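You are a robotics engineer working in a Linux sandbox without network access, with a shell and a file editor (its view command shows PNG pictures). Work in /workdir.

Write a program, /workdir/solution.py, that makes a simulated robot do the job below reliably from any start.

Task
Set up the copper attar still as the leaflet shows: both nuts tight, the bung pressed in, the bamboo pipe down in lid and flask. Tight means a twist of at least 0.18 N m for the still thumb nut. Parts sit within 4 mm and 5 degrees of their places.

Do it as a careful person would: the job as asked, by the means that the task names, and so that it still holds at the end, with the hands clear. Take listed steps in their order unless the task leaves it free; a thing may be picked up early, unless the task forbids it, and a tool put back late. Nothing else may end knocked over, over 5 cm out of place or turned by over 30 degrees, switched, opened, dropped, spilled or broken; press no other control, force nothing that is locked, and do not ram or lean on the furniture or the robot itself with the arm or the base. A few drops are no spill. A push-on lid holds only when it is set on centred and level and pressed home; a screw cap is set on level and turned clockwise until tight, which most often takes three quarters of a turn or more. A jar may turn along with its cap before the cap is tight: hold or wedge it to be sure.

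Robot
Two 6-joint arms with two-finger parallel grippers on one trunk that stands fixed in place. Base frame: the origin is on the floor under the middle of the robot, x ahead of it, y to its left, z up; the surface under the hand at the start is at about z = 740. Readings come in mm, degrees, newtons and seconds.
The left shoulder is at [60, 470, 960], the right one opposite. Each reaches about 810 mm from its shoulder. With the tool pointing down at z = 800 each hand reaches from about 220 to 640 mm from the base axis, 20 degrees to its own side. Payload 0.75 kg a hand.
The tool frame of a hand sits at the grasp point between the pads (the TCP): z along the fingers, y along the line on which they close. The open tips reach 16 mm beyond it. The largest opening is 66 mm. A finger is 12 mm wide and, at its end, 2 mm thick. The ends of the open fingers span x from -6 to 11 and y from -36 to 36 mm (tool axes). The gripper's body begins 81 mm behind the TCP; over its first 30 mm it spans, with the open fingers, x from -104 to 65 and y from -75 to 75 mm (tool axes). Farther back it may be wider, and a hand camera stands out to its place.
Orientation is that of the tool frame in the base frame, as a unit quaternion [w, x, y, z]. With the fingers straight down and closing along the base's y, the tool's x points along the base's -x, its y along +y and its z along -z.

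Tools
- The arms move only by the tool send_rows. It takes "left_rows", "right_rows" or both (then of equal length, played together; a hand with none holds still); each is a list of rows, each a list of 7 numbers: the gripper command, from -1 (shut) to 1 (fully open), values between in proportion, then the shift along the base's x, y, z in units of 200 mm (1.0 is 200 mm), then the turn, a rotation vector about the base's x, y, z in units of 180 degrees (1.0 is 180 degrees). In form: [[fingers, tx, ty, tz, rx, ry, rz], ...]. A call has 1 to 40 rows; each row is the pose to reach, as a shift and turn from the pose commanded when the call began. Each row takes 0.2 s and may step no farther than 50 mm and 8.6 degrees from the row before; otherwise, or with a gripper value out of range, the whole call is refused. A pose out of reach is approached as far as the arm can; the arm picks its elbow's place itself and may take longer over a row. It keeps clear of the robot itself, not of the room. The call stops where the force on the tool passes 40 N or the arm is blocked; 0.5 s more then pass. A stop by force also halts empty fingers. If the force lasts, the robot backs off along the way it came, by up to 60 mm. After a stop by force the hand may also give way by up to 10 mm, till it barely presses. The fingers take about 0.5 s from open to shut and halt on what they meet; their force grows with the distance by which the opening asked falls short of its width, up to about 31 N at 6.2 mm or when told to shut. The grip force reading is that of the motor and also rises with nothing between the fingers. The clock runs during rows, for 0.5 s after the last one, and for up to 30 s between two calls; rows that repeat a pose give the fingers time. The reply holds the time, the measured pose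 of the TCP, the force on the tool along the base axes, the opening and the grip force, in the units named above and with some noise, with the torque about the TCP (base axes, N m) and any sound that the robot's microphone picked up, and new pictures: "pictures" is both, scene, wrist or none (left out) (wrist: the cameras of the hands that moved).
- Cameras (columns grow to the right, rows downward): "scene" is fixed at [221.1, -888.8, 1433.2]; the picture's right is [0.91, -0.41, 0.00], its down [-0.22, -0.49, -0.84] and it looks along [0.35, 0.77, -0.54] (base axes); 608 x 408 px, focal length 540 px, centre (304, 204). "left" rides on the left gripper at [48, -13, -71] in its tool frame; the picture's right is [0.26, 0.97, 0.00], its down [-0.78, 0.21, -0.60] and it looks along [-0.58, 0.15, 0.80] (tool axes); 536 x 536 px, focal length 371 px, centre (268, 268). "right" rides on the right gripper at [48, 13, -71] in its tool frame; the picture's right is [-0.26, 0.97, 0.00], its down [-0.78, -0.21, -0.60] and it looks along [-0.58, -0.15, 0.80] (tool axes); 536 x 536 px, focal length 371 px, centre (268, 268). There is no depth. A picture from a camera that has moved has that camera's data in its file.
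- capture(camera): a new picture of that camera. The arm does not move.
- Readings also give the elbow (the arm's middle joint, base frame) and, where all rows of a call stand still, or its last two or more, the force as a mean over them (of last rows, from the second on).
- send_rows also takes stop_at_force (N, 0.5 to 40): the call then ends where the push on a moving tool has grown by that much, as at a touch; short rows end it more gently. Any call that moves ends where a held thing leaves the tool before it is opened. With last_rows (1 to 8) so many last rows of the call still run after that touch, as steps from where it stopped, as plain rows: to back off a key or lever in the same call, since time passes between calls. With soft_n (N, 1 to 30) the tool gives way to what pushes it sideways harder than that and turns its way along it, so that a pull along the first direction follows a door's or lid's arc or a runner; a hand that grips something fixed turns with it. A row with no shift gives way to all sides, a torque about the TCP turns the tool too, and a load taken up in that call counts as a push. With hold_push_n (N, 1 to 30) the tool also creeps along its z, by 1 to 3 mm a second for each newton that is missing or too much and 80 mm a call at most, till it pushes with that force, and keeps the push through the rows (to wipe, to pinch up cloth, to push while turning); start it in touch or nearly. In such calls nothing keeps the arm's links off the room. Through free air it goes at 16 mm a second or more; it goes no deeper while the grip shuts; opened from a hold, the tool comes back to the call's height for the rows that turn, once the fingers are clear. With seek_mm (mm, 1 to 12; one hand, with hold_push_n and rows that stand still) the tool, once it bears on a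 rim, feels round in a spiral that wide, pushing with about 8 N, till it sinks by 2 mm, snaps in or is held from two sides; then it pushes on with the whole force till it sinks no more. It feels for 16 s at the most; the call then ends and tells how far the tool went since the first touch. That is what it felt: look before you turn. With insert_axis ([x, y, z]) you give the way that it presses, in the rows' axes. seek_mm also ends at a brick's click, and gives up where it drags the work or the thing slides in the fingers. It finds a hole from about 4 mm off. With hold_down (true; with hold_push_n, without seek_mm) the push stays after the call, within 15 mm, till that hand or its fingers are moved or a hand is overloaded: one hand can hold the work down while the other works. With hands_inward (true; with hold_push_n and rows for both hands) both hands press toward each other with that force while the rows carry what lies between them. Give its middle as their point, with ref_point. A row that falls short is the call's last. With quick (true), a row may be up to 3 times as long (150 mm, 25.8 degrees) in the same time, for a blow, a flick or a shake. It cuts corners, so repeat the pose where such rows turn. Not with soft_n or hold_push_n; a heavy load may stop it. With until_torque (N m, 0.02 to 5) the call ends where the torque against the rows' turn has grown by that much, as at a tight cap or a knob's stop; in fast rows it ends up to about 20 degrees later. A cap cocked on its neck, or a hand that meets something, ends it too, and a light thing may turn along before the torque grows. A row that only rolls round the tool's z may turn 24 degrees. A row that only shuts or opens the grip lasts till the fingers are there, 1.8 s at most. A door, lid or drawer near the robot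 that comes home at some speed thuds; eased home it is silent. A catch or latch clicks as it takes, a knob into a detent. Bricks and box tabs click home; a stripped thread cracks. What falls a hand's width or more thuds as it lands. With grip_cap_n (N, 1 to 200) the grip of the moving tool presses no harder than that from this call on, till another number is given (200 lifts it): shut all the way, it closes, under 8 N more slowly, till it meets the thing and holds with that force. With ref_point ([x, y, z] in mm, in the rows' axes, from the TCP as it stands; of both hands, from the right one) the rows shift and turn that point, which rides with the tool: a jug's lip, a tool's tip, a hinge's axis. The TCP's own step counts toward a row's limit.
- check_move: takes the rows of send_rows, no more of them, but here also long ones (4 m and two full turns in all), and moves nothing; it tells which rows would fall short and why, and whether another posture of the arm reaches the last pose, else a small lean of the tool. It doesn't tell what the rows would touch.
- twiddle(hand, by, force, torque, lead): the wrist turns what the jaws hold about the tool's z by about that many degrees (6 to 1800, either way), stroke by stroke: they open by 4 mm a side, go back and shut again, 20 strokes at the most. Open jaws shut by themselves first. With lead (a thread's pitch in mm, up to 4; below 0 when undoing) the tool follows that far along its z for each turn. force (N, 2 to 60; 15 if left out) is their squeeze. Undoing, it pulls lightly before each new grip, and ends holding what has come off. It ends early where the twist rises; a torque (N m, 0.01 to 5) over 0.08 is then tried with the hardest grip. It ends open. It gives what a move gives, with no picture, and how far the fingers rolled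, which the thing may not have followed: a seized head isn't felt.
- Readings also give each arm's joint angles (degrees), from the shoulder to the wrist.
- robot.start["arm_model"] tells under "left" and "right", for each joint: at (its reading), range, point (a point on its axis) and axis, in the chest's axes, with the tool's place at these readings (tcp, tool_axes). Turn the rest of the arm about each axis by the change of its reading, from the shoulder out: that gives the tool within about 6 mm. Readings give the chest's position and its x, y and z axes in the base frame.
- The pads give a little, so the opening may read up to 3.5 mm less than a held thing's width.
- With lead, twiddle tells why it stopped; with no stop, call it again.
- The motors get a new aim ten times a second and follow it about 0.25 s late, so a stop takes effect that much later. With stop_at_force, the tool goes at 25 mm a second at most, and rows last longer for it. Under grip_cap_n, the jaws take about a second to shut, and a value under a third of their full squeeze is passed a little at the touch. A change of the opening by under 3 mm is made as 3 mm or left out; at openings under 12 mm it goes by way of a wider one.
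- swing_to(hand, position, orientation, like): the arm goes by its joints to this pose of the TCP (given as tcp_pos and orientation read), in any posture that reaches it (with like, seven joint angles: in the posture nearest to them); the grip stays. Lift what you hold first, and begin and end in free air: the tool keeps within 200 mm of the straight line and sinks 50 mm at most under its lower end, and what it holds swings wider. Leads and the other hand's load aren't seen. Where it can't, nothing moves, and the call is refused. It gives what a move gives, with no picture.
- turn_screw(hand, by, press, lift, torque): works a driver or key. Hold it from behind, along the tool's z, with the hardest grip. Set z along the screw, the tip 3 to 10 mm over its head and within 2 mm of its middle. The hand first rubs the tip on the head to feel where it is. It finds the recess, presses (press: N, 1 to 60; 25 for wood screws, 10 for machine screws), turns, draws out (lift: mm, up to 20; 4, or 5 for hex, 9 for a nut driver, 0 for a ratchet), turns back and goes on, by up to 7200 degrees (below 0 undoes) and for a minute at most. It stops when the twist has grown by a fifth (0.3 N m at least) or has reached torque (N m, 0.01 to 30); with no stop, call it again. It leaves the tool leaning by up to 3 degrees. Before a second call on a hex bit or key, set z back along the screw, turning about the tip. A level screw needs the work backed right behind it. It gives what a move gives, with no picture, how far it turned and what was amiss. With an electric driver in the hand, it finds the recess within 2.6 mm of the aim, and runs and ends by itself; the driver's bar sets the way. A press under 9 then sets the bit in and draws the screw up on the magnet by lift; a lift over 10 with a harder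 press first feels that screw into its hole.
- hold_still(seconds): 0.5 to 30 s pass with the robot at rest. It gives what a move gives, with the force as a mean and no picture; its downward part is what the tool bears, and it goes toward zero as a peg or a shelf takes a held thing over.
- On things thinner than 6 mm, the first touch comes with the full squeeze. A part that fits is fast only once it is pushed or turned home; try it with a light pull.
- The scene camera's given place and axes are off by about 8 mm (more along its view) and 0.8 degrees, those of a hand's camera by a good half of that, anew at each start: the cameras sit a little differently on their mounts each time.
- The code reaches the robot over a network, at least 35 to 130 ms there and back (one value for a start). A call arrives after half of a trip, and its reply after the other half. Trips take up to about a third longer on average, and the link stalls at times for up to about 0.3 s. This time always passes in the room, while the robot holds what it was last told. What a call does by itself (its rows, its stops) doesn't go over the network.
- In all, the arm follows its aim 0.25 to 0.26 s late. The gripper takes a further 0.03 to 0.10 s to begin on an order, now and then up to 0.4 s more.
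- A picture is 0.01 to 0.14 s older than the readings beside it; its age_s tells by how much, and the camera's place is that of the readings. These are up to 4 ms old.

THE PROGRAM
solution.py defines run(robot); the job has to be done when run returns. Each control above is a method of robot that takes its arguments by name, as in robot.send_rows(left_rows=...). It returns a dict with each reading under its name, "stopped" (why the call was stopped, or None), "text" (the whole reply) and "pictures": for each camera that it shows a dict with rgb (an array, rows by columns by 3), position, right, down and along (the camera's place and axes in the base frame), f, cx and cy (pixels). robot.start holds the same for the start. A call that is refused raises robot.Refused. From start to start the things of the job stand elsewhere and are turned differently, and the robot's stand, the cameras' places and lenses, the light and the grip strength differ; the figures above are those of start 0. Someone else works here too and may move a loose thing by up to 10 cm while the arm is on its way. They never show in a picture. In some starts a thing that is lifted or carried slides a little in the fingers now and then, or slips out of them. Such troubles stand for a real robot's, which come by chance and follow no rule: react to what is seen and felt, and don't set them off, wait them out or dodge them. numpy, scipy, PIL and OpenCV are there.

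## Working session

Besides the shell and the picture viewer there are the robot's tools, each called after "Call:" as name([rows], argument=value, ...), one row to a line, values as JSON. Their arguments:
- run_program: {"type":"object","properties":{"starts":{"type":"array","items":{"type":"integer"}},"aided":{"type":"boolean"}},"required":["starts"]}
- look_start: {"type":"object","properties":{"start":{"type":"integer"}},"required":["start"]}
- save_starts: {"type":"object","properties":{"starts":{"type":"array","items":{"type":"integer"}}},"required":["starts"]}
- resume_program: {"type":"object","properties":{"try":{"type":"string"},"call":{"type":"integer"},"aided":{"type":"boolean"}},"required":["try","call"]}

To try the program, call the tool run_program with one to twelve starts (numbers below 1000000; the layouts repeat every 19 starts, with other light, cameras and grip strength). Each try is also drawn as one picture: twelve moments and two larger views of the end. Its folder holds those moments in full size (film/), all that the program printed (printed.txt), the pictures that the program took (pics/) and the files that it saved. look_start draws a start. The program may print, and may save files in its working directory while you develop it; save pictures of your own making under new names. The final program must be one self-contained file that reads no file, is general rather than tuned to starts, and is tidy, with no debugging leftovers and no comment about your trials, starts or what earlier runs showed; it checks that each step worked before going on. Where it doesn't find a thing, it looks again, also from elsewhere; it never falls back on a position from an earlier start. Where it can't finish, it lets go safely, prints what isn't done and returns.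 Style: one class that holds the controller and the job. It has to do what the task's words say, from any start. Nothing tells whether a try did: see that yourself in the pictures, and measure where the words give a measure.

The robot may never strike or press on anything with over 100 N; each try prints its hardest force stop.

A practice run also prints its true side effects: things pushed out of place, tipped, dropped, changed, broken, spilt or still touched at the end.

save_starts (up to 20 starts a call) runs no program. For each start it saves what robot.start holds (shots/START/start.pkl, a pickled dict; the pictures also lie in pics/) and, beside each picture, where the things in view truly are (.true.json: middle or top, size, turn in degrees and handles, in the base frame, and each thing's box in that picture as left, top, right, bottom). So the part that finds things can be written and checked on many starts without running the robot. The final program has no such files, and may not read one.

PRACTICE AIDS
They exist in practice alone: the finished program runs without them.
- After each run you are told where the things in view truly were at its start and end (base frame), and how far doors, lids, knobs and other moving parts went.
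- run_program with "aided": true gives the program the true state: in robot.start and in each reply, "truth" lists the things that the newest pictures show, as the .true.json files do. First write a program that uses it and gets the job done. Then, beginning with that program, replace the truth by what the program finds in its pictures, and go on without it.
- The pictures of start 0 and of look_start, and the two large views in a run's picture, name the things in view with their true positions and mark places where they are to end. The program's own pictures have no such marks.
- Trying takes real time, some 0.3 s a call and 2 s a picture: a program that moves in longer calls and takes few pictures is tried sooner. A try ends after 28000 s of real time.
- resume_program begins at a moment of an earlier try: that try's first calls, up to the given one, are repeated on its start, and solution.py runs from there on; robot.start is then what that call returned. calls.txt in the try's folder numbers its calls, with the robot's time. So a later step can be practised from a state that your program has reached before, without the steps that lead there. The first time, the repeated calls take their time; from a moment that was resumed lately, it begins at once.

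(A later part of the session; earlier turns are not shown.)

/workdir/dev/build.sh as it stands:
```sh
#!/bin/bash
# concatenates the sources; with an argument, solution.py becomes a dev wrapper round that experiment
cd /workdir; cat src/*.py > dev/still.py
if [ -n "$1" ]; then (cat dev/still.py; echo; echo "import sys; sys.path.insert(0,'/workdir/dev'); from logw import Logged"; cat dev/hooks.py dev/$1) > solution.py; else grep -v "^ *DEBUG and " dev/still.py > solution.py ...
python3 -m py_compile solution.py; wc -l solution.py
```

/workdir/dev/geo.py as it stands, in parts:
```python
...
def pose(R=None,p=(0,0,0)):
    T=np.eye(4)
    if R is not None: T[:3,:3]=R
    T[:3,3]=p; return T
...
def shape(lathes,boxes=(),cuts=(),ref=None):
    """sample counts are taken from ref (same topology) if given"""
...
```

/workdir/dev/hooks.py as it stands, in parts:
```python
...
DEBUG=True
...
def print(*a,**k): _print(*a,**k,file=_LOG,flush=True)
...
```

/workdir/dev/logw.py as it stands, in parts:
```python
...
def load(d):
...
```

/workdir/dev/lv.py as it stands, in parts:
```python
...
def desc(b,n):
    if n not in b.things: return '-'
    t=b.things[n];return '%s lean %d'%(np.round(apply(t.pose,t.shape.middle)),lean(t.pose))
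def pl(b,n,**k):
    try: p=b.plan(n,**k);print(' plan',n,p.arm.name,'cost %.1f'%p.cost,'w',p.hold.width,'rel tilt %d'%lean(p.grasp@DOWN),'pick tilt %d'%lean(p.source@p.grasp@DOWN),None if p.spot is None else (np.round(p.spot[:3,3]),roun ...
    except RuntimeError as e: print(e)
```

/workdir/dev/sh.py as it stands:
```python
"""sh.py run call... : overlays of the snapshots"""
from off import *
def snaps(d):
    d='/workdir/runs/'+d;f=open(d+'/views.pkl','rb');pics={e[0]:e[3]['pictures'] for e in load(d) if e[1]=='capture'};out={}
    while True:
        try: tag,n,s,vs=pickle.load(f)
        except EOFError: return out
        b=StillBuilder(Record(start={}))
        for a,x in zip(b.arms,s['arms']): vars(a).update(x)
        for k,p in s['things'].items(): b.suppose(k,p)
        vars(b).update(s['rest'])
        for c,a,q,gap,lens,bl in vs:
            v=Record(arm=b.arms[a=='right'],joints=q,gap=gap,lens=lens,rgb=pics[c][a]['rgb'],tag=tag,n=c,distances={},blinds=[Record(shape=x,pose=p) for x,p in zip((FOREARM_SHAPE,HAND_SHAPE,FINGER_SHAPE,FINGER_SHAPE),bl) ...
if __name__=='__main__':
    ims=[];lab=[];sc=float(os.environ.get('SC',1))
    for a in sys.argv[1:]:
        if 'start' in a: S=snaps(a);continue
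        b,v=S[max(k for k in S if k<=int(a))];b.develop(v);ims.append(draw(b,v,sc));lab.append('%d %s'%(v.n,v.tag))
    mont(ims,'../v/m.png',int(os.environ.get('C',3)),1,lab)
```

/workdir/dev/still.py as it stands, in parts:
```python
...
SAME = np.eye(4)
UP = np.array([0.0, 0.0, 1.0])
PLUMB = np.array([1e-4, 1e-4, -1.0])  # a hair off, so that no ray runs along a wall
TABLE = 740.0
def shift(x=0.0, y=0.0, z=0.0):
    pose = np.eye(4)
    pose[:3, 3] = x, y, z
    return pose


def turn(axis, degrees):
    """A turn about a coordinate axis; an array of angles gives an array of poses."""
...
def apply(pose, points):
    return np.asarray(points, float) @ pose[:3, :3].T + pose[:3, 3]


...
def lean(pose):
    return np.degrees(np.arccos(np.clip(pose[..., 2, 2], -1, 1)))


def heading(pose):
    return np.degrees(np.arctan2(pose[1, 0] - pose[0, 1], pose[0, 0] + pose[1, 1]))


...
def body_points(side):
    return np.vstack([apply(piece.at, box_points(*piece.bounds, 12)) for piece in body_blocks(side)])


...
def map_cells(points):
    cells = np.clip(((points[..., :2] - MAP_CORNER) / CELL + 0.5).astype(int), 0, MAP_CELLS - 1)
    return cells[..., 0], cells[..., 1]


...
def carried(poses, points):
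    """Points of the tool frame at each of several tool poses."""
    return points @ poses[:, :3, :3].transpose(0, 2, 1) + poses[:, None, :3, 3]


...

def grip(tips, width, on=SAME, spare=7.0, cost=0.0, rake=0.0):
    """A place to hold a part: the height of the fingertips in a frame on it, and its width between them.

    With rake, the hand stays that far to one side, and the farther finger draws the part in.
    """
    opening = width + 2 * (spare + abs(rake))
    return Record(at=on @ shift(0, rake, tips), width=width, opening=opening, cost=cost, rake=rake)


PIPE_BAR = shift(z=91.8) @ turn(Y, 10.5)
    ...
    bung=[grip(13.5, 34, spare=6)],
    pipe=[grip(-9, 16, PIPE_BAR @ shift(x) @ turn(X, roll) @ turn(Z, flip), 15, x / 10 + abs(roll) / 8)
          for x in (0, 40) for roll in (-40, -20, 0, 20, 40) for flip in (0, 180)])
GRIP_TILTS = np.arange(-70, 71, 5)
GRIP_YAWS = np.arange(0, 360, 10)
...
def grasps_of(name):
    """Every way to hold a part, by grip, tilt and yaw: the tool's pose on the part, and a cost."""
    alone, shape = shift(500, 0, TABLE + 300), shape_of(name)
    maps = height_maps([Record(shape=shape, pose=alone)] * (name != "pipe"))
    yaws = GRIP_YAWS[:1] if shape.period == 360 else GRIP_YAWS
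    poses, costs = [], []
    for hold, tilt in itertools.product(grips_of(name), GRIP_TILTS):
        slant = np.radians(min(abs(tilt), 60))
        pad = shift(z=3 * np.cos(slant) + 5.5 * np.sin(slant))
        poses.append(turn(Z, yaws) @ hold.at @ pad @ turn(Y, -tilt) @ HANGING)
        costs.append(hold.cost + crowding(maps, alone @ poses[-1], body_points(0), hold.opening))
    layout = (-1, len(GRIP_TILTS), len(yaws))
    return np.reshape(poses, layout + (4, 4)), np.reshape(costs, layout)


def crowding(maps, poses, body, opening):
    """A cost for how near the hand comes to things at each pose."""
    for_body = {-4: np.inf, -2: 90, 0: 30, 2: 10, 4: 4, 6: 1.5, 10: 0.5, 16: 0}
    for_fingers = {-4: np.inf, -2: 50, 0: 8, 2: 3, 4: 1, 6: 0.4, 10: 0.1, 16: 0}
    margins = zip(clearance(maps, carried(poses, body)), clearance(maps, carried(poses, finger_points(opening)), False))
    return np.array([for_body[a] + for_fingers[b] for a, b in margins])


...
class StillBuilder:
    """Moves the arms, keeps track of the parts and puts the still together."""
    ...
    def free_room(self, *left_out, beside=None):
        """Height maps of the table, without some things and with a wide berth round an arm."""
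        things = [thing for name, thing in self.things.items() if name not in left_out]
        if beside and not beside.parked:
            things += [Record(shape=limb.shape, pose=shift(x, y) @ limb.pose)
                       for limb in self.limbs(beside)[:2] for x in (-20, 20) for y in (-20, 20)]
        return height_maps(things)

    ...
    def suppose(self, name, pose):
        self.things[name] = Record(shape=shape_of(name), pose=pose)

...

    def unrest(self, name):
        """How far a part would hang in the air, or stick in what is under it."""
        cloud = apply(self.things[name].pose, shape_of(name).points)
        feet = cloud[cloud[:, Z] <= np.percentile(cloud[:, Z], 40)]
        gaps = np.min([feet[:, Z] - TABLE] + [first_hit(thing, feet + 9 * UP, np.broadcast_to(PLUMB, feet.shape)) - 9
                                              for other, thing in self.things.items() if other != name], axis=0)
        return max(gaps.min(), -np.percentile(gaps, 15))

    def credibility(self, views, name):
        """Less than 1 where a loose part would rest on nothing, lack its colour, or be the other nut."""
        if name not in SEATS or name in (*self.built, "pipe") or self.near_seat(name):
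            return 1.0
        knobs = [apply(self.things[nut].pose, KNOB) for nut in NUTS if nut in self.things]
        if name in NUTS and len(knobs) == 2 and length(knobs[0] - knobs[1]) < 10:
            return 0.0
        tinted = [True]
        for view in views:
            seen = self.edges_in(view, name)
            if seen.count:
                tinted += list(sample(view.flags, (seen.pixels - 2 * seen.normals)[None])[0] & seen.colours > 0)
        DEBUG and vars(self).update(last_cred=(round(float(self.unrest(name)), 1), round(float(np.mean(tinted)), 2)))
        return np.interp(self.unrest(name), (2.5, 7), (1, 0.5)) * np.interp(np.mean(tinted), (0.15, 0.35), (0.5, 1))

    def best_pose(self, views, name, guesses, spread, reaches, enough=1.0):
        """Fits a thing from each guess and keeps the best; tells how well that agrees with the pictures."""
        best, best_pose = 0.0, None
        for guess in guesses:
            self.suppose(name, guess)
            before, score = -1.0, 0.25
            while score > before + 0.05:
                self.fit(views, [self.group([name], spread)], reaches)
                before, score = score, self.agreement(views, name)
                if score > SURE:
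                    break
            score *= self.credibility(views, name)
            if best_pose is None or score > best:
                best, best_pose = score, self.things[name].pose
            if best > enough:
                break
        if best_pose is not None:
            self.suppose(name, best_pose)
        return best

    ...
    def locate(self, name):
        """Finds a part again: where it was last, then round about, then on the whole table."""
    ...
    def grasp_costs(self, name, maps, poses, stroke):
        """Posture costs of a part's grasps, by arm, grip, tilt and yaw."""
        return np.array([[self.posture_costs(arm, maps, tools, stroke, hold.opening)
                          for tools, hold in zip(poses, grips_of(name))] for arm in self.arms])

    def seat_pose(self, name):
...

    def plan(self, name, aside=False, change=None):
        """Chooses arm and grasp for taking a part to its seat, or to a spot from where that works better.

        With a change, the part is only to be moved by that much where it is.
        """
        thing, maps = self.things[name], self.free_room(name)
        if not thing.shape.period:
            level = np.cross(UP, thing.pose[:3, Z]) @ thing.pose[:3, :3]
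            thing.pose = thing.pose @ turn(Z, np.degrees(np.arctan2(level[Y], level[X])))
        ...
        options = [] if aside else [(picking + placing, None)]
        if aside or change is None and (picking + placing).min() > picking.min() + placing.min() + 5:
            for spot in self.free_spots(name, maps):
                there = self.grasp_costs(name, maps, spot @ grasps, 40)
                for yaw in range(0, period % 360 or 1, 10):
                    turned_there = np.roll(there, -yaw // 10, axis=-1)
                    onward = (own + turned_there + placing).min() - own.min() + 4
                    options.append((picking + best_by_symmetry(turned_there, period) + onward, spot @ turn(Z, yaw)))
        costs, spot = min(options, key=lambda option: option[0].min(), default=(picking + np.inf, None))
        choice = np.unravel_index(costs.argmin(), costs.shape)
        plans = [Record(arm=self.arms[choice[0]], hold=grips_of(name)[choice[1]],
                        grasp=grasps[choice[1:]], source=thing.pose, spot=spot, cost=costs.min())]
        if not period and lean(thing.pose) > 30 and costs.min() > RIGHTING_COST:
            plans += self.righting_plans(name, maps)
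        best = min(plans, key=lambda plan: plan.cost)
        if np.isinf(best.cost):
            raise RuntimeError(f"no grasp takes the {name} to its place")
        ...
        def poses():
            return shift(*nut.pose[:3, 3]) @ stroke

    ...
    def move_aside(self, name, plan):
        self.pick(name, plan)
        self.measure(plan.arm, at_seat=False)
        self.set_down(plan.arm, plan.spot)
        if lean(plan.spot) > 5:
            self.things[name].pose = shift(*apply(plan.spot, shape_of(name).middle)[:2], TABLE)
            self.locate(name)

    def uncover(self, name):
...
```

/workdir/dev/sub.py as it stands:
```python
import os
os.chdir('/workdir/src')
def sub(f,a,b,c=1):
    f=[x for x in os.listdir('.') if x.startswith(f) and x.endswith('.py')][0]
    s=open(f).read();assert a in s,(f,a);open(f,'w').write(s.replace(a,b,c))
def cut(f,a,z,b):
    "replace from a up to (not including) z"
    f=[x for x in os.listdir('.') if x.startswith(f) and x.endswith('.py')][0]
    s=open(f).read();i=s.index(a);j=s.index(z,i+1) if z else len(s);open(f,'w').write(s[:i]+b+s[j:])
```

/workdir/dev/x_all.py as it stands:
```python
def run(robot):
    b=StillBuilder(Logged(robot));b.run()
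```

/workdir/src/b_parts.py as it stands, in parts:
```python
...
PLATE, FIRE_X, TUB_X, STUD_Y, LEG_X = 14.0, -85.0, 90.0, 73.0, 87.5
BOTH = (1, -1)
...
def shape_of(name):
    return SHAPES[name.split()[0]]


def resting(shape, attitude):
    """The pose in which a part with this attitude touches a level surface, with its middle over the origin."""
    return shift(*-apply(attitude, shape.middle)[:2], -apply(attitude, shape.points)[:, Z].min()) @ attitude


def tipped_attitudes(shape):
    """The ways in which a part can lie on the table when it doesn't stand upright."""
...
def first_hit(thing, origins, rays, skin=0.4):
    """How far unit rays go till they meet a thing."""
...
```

View /workdir/v/m.png

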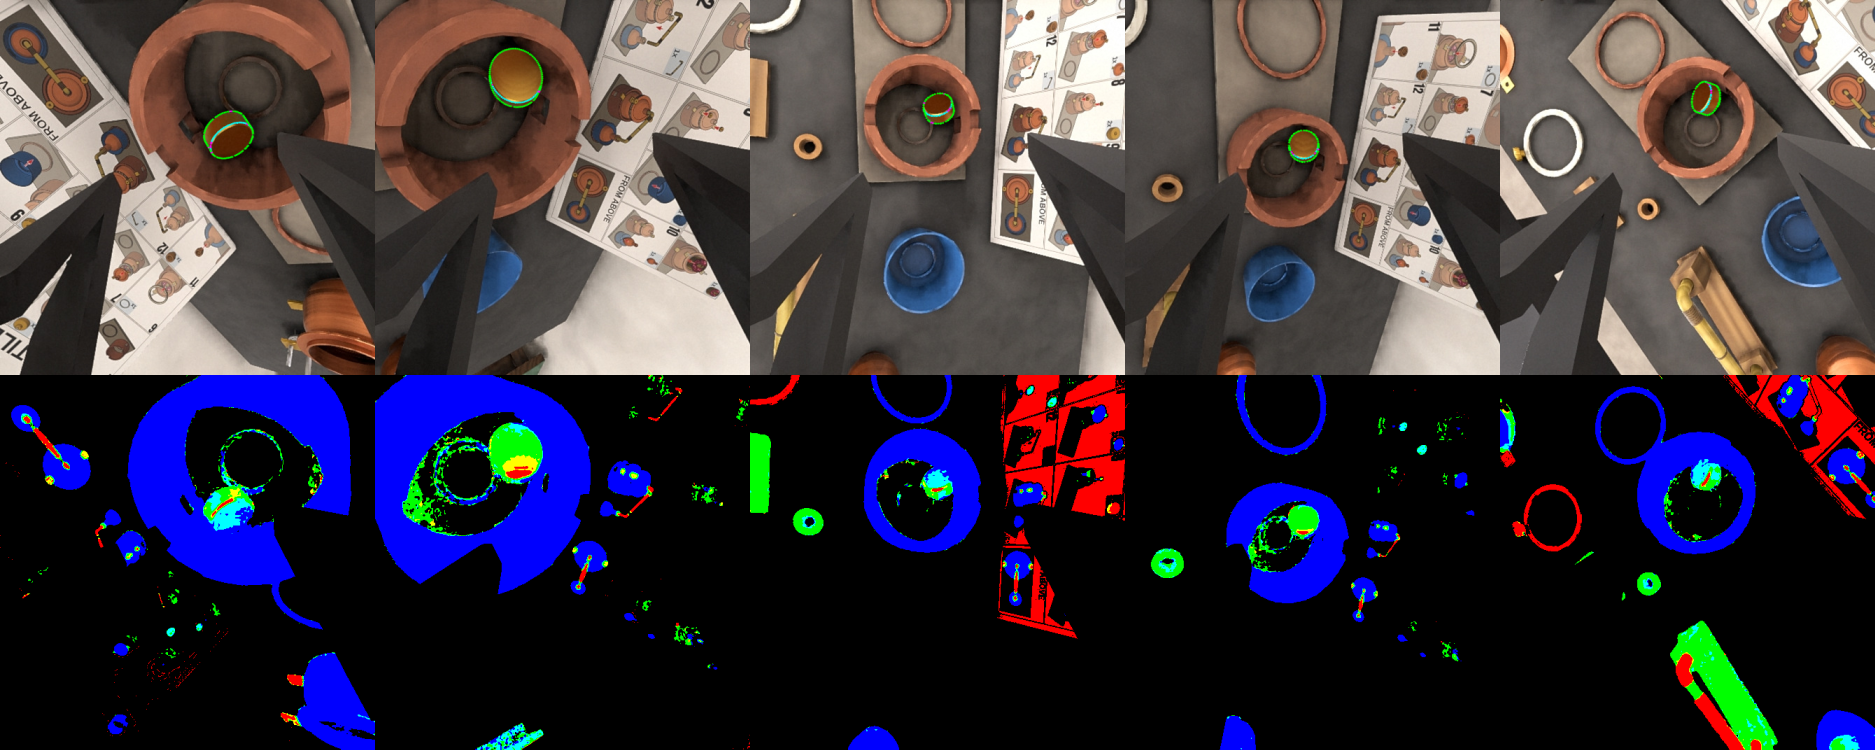

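```bash
cd /workdir/dev; python3 - <<'E'
from sub import *
sub('e','''def grip(tips, width, on=SAME, spare=7.0, cost=0.0, rake=0.0):''','''def grip(tips, width, on=SAME, spare=7.0, cost=0.0, rake=0.0, least_tilt=0):''')
sub('e','''    return Record(at=on @ shift(0, rake, tips), width=width, opening=opening, cost=cost, rake=rake)
''','''    return Record(at=on @ shift(0, rake, tips), width=width, opening=opening, cost=cost, rake=rake,
                  least_tilt=least_tilt)
''')
sub('e','''    pipe=[grip(-9, 16, PIPE_BAR @ shift(x) @ turn(X, roll) @ turn(Z, flip), 15, x / 10 + abs(roll) / 8)
          for x in (0, 40) for roll in (-40, -20, 0, 20, 40) for flip in (0, 180)])
''','''    pipe=[*(grip(-9, 16, PIPE_BAR @ shift(x) @ turn(X, roll) @ turn(Z, flip), 15, x / 10 + abs(roll) / 8)
            for x in (0, 40) for roll in (-40, -20, 0, 20, 40) for flip in (0, 180)),
          *(grip(36, 16, shift(LEG_X) @ turn(Z, 90 * s), spare=6, cost=60, least_tilt=45) for s in BOTH)])
''')
sub('e','''        costs.append(hold.cost + crowding(maps, alone @ poses[-1], body_points(0), hold.opening))
''','''        cost = hold.cost if abs(tilt) >= hold.least_tilt else np.inf
        costs.append(cost + crowding(maps, alone @ poses[-1], body_points(0), hold.opening))
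''')
cut('g','    def unrest(self, name):','    def credibility','''    def gaps_under(self, name):
        """How far a part's lower points are above what is under them."""
        cloud = apply(self.things[name].pose, shape_of(name).points)
        feet = cloud[cloud[:, Z] <= np.percentile(cloud[:, Z], 40)]
        return np.min([feet[:, Z] - TABLE] + [first_hit(thing, feet + 9 * UP, np.broadcast_to(PLUMB, feet.shape)) - 9
                                              for other, thing in self.things.items() if other != name], axis=0)

''')
cut('g','        DEBUG and vars(self).update(last_cred','    def best_pose','''        gaps = self.gaps_under(name)
        unrest = max(gaps.min(), -np.percentile(gaps, 15))
        return np.interp(unrest, (2.5, 7), (1, 0.5)) * np.interp(np.mean(tinted), (0.15, 0.35), (0.5, 1))

''')
E
cd ..; bash dev/build.sh x_all.py; cd dev; cat > qpipe.py <<'E'
from lv import *
def state(d,tag):
    b=StillBuilder(Record(start={}));s=pickle.load(open('/workdir/runs/%s/state_%s.pkl'%(d,tag),'rb'))
    for a,x in zip(b.arms,s['arms']): vars(a).update(x)
    for k,p in s['things'].items(): b.suppose(k,p)
    vars(b).update(s['rest']);return b
def fallen(b,name,rng):
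    sh=shape_of(name);A=tipped_attitudes(sh);A=[a for a in A if lean(a)<150];src=b.things[name].pose;H=b.free_room(name)[0]
    while True:
        xy=(src+rng.uniform(0,.7)*(b.seat_pose(name)-src))[:2,3]+rng.normal(size=2)*45
        P=shift(*xy,TABLE)@turn(Z,rng.uniform(0,360) if name!='pipe' else heading(src)+rng.normal()*40)@A[rng.integers(len(A))];c=apply(P,sh.points)
        if (c[:,2]>H[map_cells(c)]-1).all(): b.suppose(name,P);return
if __name__=='__main__':
    name=sys.argv[1];rng=np.random.default_rng(0)
    for d in sorted(glob.glob('/workdir/runs/05[68]_*'))[::int(sys.argv[2])]:
        d=d.split('/')[-1];b=state(d,'insta_'+name);fallen(b,name,rng);t=time.time();print(d,desc(b,name),np.round(b.things[name].pose[:3,2],1),end='');p=pl(b,name)
        if p and p.spot is not None: b.suppose(name,p.spot);print('    then',end='');pl(b,name)
E
(timeout 500 python3 qpipe.py pot 2 > /tmp/pot.txt 2>&1 &  timeout 500 python3 qpipe.py pipe 1; wait; cat /tmp/pot.txt)
```

```text
2229 solution.py
056_start121 [ 421. -238.  748.] lean 90 [ 0.5  0.9 -0. ] plan pipe right cost 73.0 w 16 rel tilt 59 pick tilt 30 None
056_start122 [ 374. -432.  748.] lean 89 [-0.4 -0.9  0. ] plan pipe right cost 81.0 w 16 rel tilt 49 pick tilt 40 (array([ 389., -392.,  752.]), 0)
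    then plan pipe right cost 6.5 w 16 rel tilt 34 pick tilt 34 None
056_start124 [ 428. -172.  748.] lean 90 [ 0.9  0.4 -0. ]no grasp takes the pipe to its place
056_start126 [ 338. -397.  748.] lean 90 [ 0.9 -0.4 -0. ] plan pipe right cost 70.6 w 16 rel tilt 60 pick tilt 29 None
056_start128 [ 418. -212.  748.] lean 90 [ 0.3  1.  -0. ] plan pipe right cost 102.2 w 16 rel tilt 59 pick tilt 30 None
056_start129 [ 410. -338.  748.] lean 89 [-0.2  1.   0. ] plan pipe right cost 87.6 w 16 rel tilt 54 pick tilt 35 (array([ 392., -333.,  752.]), 0)
    then plan pipe right cost 12.3 w 16 rel tilt 42 pick tilt 42 None
056_start132 [ 504. -218.  748.] lean 89 [-0.9 -0.4  0. ]no grasp takes the pipe to its place
056_start135 [ 270. -347.  748.] lean 89 [-0.5  0.9  0. ]no grasp takes the pipe to its place
056_start143 [ 458. -416.  748.] lean 90 [ 0.9  0.4 -0. ] plan pipe right cost 70.8 w 16 rel tilt 55 pick tilt 34 None
058_start155 [ 455. -207.  748.] lean 90 [ 0.4 -0.9 -0. ] plan pipe right cost 71.2 w 16 rel tilt 50 pick tilt 39 None
058_start166 [ 404. -285.  748.] lean 89 [-1.  -0.2  0. ]no grasp takes the pipe to its place
058_start167 [ 422. -263.  748.] lean 89 [-1.  -0.3  0. ]no grasp takes the pipe to its place
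058_start173 [ 322. -438.  748.] lean 90 [-0.1  1.  -0. ] plan pipe right cost 69.7 w 16 rel tilt 50 pick tilt 39 None
058_start174 [ 525. -303.  748.] lean 89 [-0.6 -0.8  0. ] plan pipe right cost 87.8 w 16 rel tilt 44 pick tilt 45 (array([ 463., -332.,  752.]), 0)
    then plan pipe right cost 13.6 w 16 rel tilt 44 pick tilt 44 None
058_start178 [ 415. -238.  748.] lean 90 [ 0.7  0.7 -0. ] plan pipe right cost 72.2 w 16 rel tilt 59 pick tilt 30 None
058_start179 [ 409. -313.  748.] lean 90 [-0.2 -1.  -0. ] plan pipe right cost 71.4 w 16 rel tilt 45 pick tilt 44 None
058_start181 [ 501. -241.  748.] lean 90 [ 0.3  0.9 -0. ]no grasp takes the pipe to its place
058_start183 [ 448. -297.  748.] lean 90 [ 0.2  1.  -0. ]no grasp takes the pipe to its place
056_start121 [491. 184. 801.] lean 85 [ 0.1 -1.   0.1]no grasp takes the pot to its place
056_start124 [551. 190. 801.] lean 85 [-0.8 -0.6  0.1] plan pot left cost 12.5 w 15 rel tilt 40 pick tilt 45 None
056_start128 [571. 265. 801.] lean 85 [0.6 0.8 0.1] plan pot left cost 21.9 w 15 rel tilt 35 pick tilt 55 (array([518., 320., 740.]), 0)
    then plan pot left cost 2.3 w 15 rel tilt 4 pick tilt 4 None
056_start132 [683. 301. 801.] lean 85 [-0.5  0.9  0.1] plan pot left cost 16.2 w 15 rel tilt 35 pick tilt 55 None
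056_start143 [530. 242. 801.] lean 85 [-0.  -1.   0.1] plan pot left cost 51.3 w 15 rel tilt 34 pick tilt 56 None
058_start166 [512. 302. 801.] lean 85 [-0.2  1.   0.1] plan pot left cost 13.6 w 15 rel tilt 24 pick tilt 61 None
058_start173 [503. 162. 801.] lean 85 [-0.2 -1.   0.1]no grasp takes the pot to its place
058_start178 [562. 219. 801.] lean 85 [0.3 1.  0.1] plan pot left cost 14.7 w 15 rel tilt 40 pick tilt 48 None
058_start181 [582. 229. 801.] lean 85 [-1.  -0.1  0.1] plan pot left cost 12.9 w 15 rel tilt 40 pick tilt 48 None
```

```bash
cd /workdir/dev; python3 - <<'E'
from sub import *
sub('e','''          *(grip(36, 16, shift(LEG_X) @ turn(Z, 90 * s), spare=6, cost=60, least_tilt=45) for s in BOTH)])
''','''          # for when it lies flat: on the bar from its side, and aslant on the long leg
          *(grip(-4, 16, PIPE_BAR @ turn(X, 90 * s) @ turn(Z, flip), cost=20) for s in BOTH for flip in (0, 180)),
          *(grip(36, 16, shift(LEG_X) @ turn(Z, 90 * s), spare=6, cost=60, least_tilt=45) for s in BOTH)])
''')
sub('h','''    def plan(self, name, aside=False, change=None):''','''    def lying_spots(self, name, maps):
        """Poses on free table in which a part lies as it does now, turned this way and that."""
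        thing = self.things[name]
        grid = itertools.product((280, 400, 520), range(-480, 481, 120), range(0, 360, 45))
        poses = np.array([shift(x, y, TABLE) @ turn(Z, yaw) for x, y, yaw in grid]) @ resting(thing.shape, thing.pose)
        cells = map_cells(carried(poses, thing.shape.points))
        return poses[((self.outlying[cells] < 16) & (maps[-1][cells] < TABLE + 1)).all(axis=1)]

    def plan(self, name, aside=False, change=None):''')
sub('h','''        costs, spot = min(options, key=''','''        if period and lean(thing.pose) > 30 and all(costs.min() > picking.min() + 100 for costs, _ in options):
            for spot in self.lying_spots(name, maps):
                there = self.grasp_costs(name, maps, spot @ grasps, 40)
                options.append((picking + there + (own + there + placing).min(), spot))
        costs, spot = min(options, key=''')
sub('i','''        if lean(plan.spot) > 5:
            self.things[name].pose = shift(*apply(plan.spot, shape_of(name).middle)[:2], TABLE)
            self.locate(name)
''','''        if 5 < lean(plan.spot) < 50:
            self.things[name].pose = shift(*apply(plan.spot, shape_of(name).middle)[:2], TABLE)
        if lean(plan.spot) > 5:
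            self.locate(name)
''')
E
cd ..; bash dev/build.sh x_all.py; cd dev;(timeout 550 python3 qpipe.py pot 2 > /tmp/pot.txt 2>&1 &  timeout 550 python3 qpipe.py pipe 1; wait; cat /tmp/pot.txt) | grep -v None$ -A1
```

```text
2244 solution.py
056_start122 [ 374. -432.  748.] lean 89 [-0.4 -0.9  0. ] plan pipe right cost 81.0 w 16 rel tilt 49 pick tilt 40 (array([ 389., -392.,  752.]), 0)
    then plan pipe right cost 6.5 w 16 rel tilt 34 pick tilt 34 None
056_start124 [ 428. -172.  748.] lean 90 [ 0.9  0.4 -0. ]no grasp takes the pipe to its place
056_start126 [ 338. -397.  748.] lean 90 [ 0.9 -0.4 -0. ] plan pipe right cost 70.6 w 16 rel tilt 60 pick tilt 29 None
--
056_start129 [ 410. -338.  748.] lean 89 [-0.2  1.   0. ] plan pipe right cost 87.6 w 16 rel tilt 54 pick tilt 35 (array([ 392., -333.,  752.]), 0)
    then plan pipe right cost 12.3 w 16 rel tilt 42 pick tilt 42 None
056_start132 [ 504. -218.  748.] lean 89 [-0.9 -0.4  0. ]no grasp takes the pipe to its place
056_start135 [ 270. -347.  748.] lean 89 [-0.5  0.9  0. ]no grasp takes the pipe to its place
056_start143 [ 458. -416.  748.] lean 90 [ 0.9  0.4 -0. ] plan pipe right cost 70.8 w 16 rel tilt 55 pick tilt 34 None
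--
058_start166 [ 404. -285.  748.] lean 89 [-1.  -0.2  0. ]no grasp takes the pipe to its place
058_start167 [ 422. -263.  748.] lean 89 [-1.  -0.3  0. ] plan pipe right cost 190.0 w 16 rel tilt 69 pick tilt 20 (array([450.,  93., 748.]), 90)
    then plan pipe left cost 70.4 w 16 rel tilt 44 pick tilt 45 None
--
058_start174 [ 525. -303.  748.] lean 89 [-0.6 -0.8  0. ] plan pipe right cost 87.8 w 16 rel tilt 44 pick tilt 45 (array([ 463., -332.,  752.]), 0)
    then plan pipe right cost 13.6 w 16 rel tilt 44 pick tilt 44 None
--
058_start181 [ 501. -241.  748.] lean 90 [ 0.3  0.9 -0. ]no grasp takes the pipe to its place
058_start183 [ 448. -297.  748.] lean 90 [ 0.2  1.  -0. ] plan pipe right cost 135.6 w 16 rel tilt 69 pick tilt 20 (array([ 391., -536.,  748.]), 90)
    then plan pipe right cost 70.2 w 16 rel tilt 44 pick tilt 45 None
056_start121 [491. 184. 801.] lean 85 [ 0.1 -1.   0.1]no grasp takes the pot to its place
056_start124 [551. 190. 801.] lean 85 [-0.8 -0.6  0.1] plan pot left cost 12.5 w 15 rel tilt 40 pick tilt 45 None
056_start128 [571. 265. 801.] lean 85 [0.6 0.8 0.1] plan pot left cost 21.9 w 15 rel tilt 35 pick tilt 55 (array([518., 320., 740.]), 0)
    then plan pot left cost 2.3 w 15 rel tilt 4 pick tilt 4 None
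--
058_start173 [503. 162. 801.] lean 85 [-0.2 -1.   0.1]no grasp takes the pot to its place
058_start178 [562. 219. 801.] lean 85 [0.3 1.  0.1] plan pot left cost 14.7 w 15 rel tilt 40 pick tilt 48 None
```

```bash
cd /workdir; ls; wc -l src/*.py; cat dev/build.sh; ls bak; ls runs | tail -20
```

```text
__pycache__
bak
dev
pics
runs
shots
solution.py
src
start0
v
   170 src/a_math.py
   207 src/b_parts.py
   198 src/c_pictures.py
    99 src/d_room.py
   138 src/e_job_data.py
   269 src/f_class_move.py
   466 src/g_class_see.py
   440 src/h_class_work.py
   178 src/i_class_job.py
     3 src/z_run.py
  2168 total
#!/bin/bash
# concatenates the sources; with an argument, solution.py becomes a dev wrapper round that experiment
cd /workdir; cat src/*.py > dev/still.py
if [ -n "$1" ]; then (cat dev/still.py; echo; echo "import sys; sys.path.insert(0,'/workdir/dev'); from logw import Logged"; cat dev/hooks.py dev/$1) > solution.py; else grep -v "^ *DEBUG and " dev/still.py > solution.py; fi
python3 -m py_compile solution.py; wc -l solution.py
final_057.py
src_050
src_052
src_054
src_056
src_057
057_start161
057_start163
057_start165
058_start155
058_start166
058_start167
058_start173
058_start174
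058_start178
058_start179
058_start181
058_start183
059_start167
059_start168
059_start169
059_start170
060_start167
060_start168
060_start169
060_start170
```

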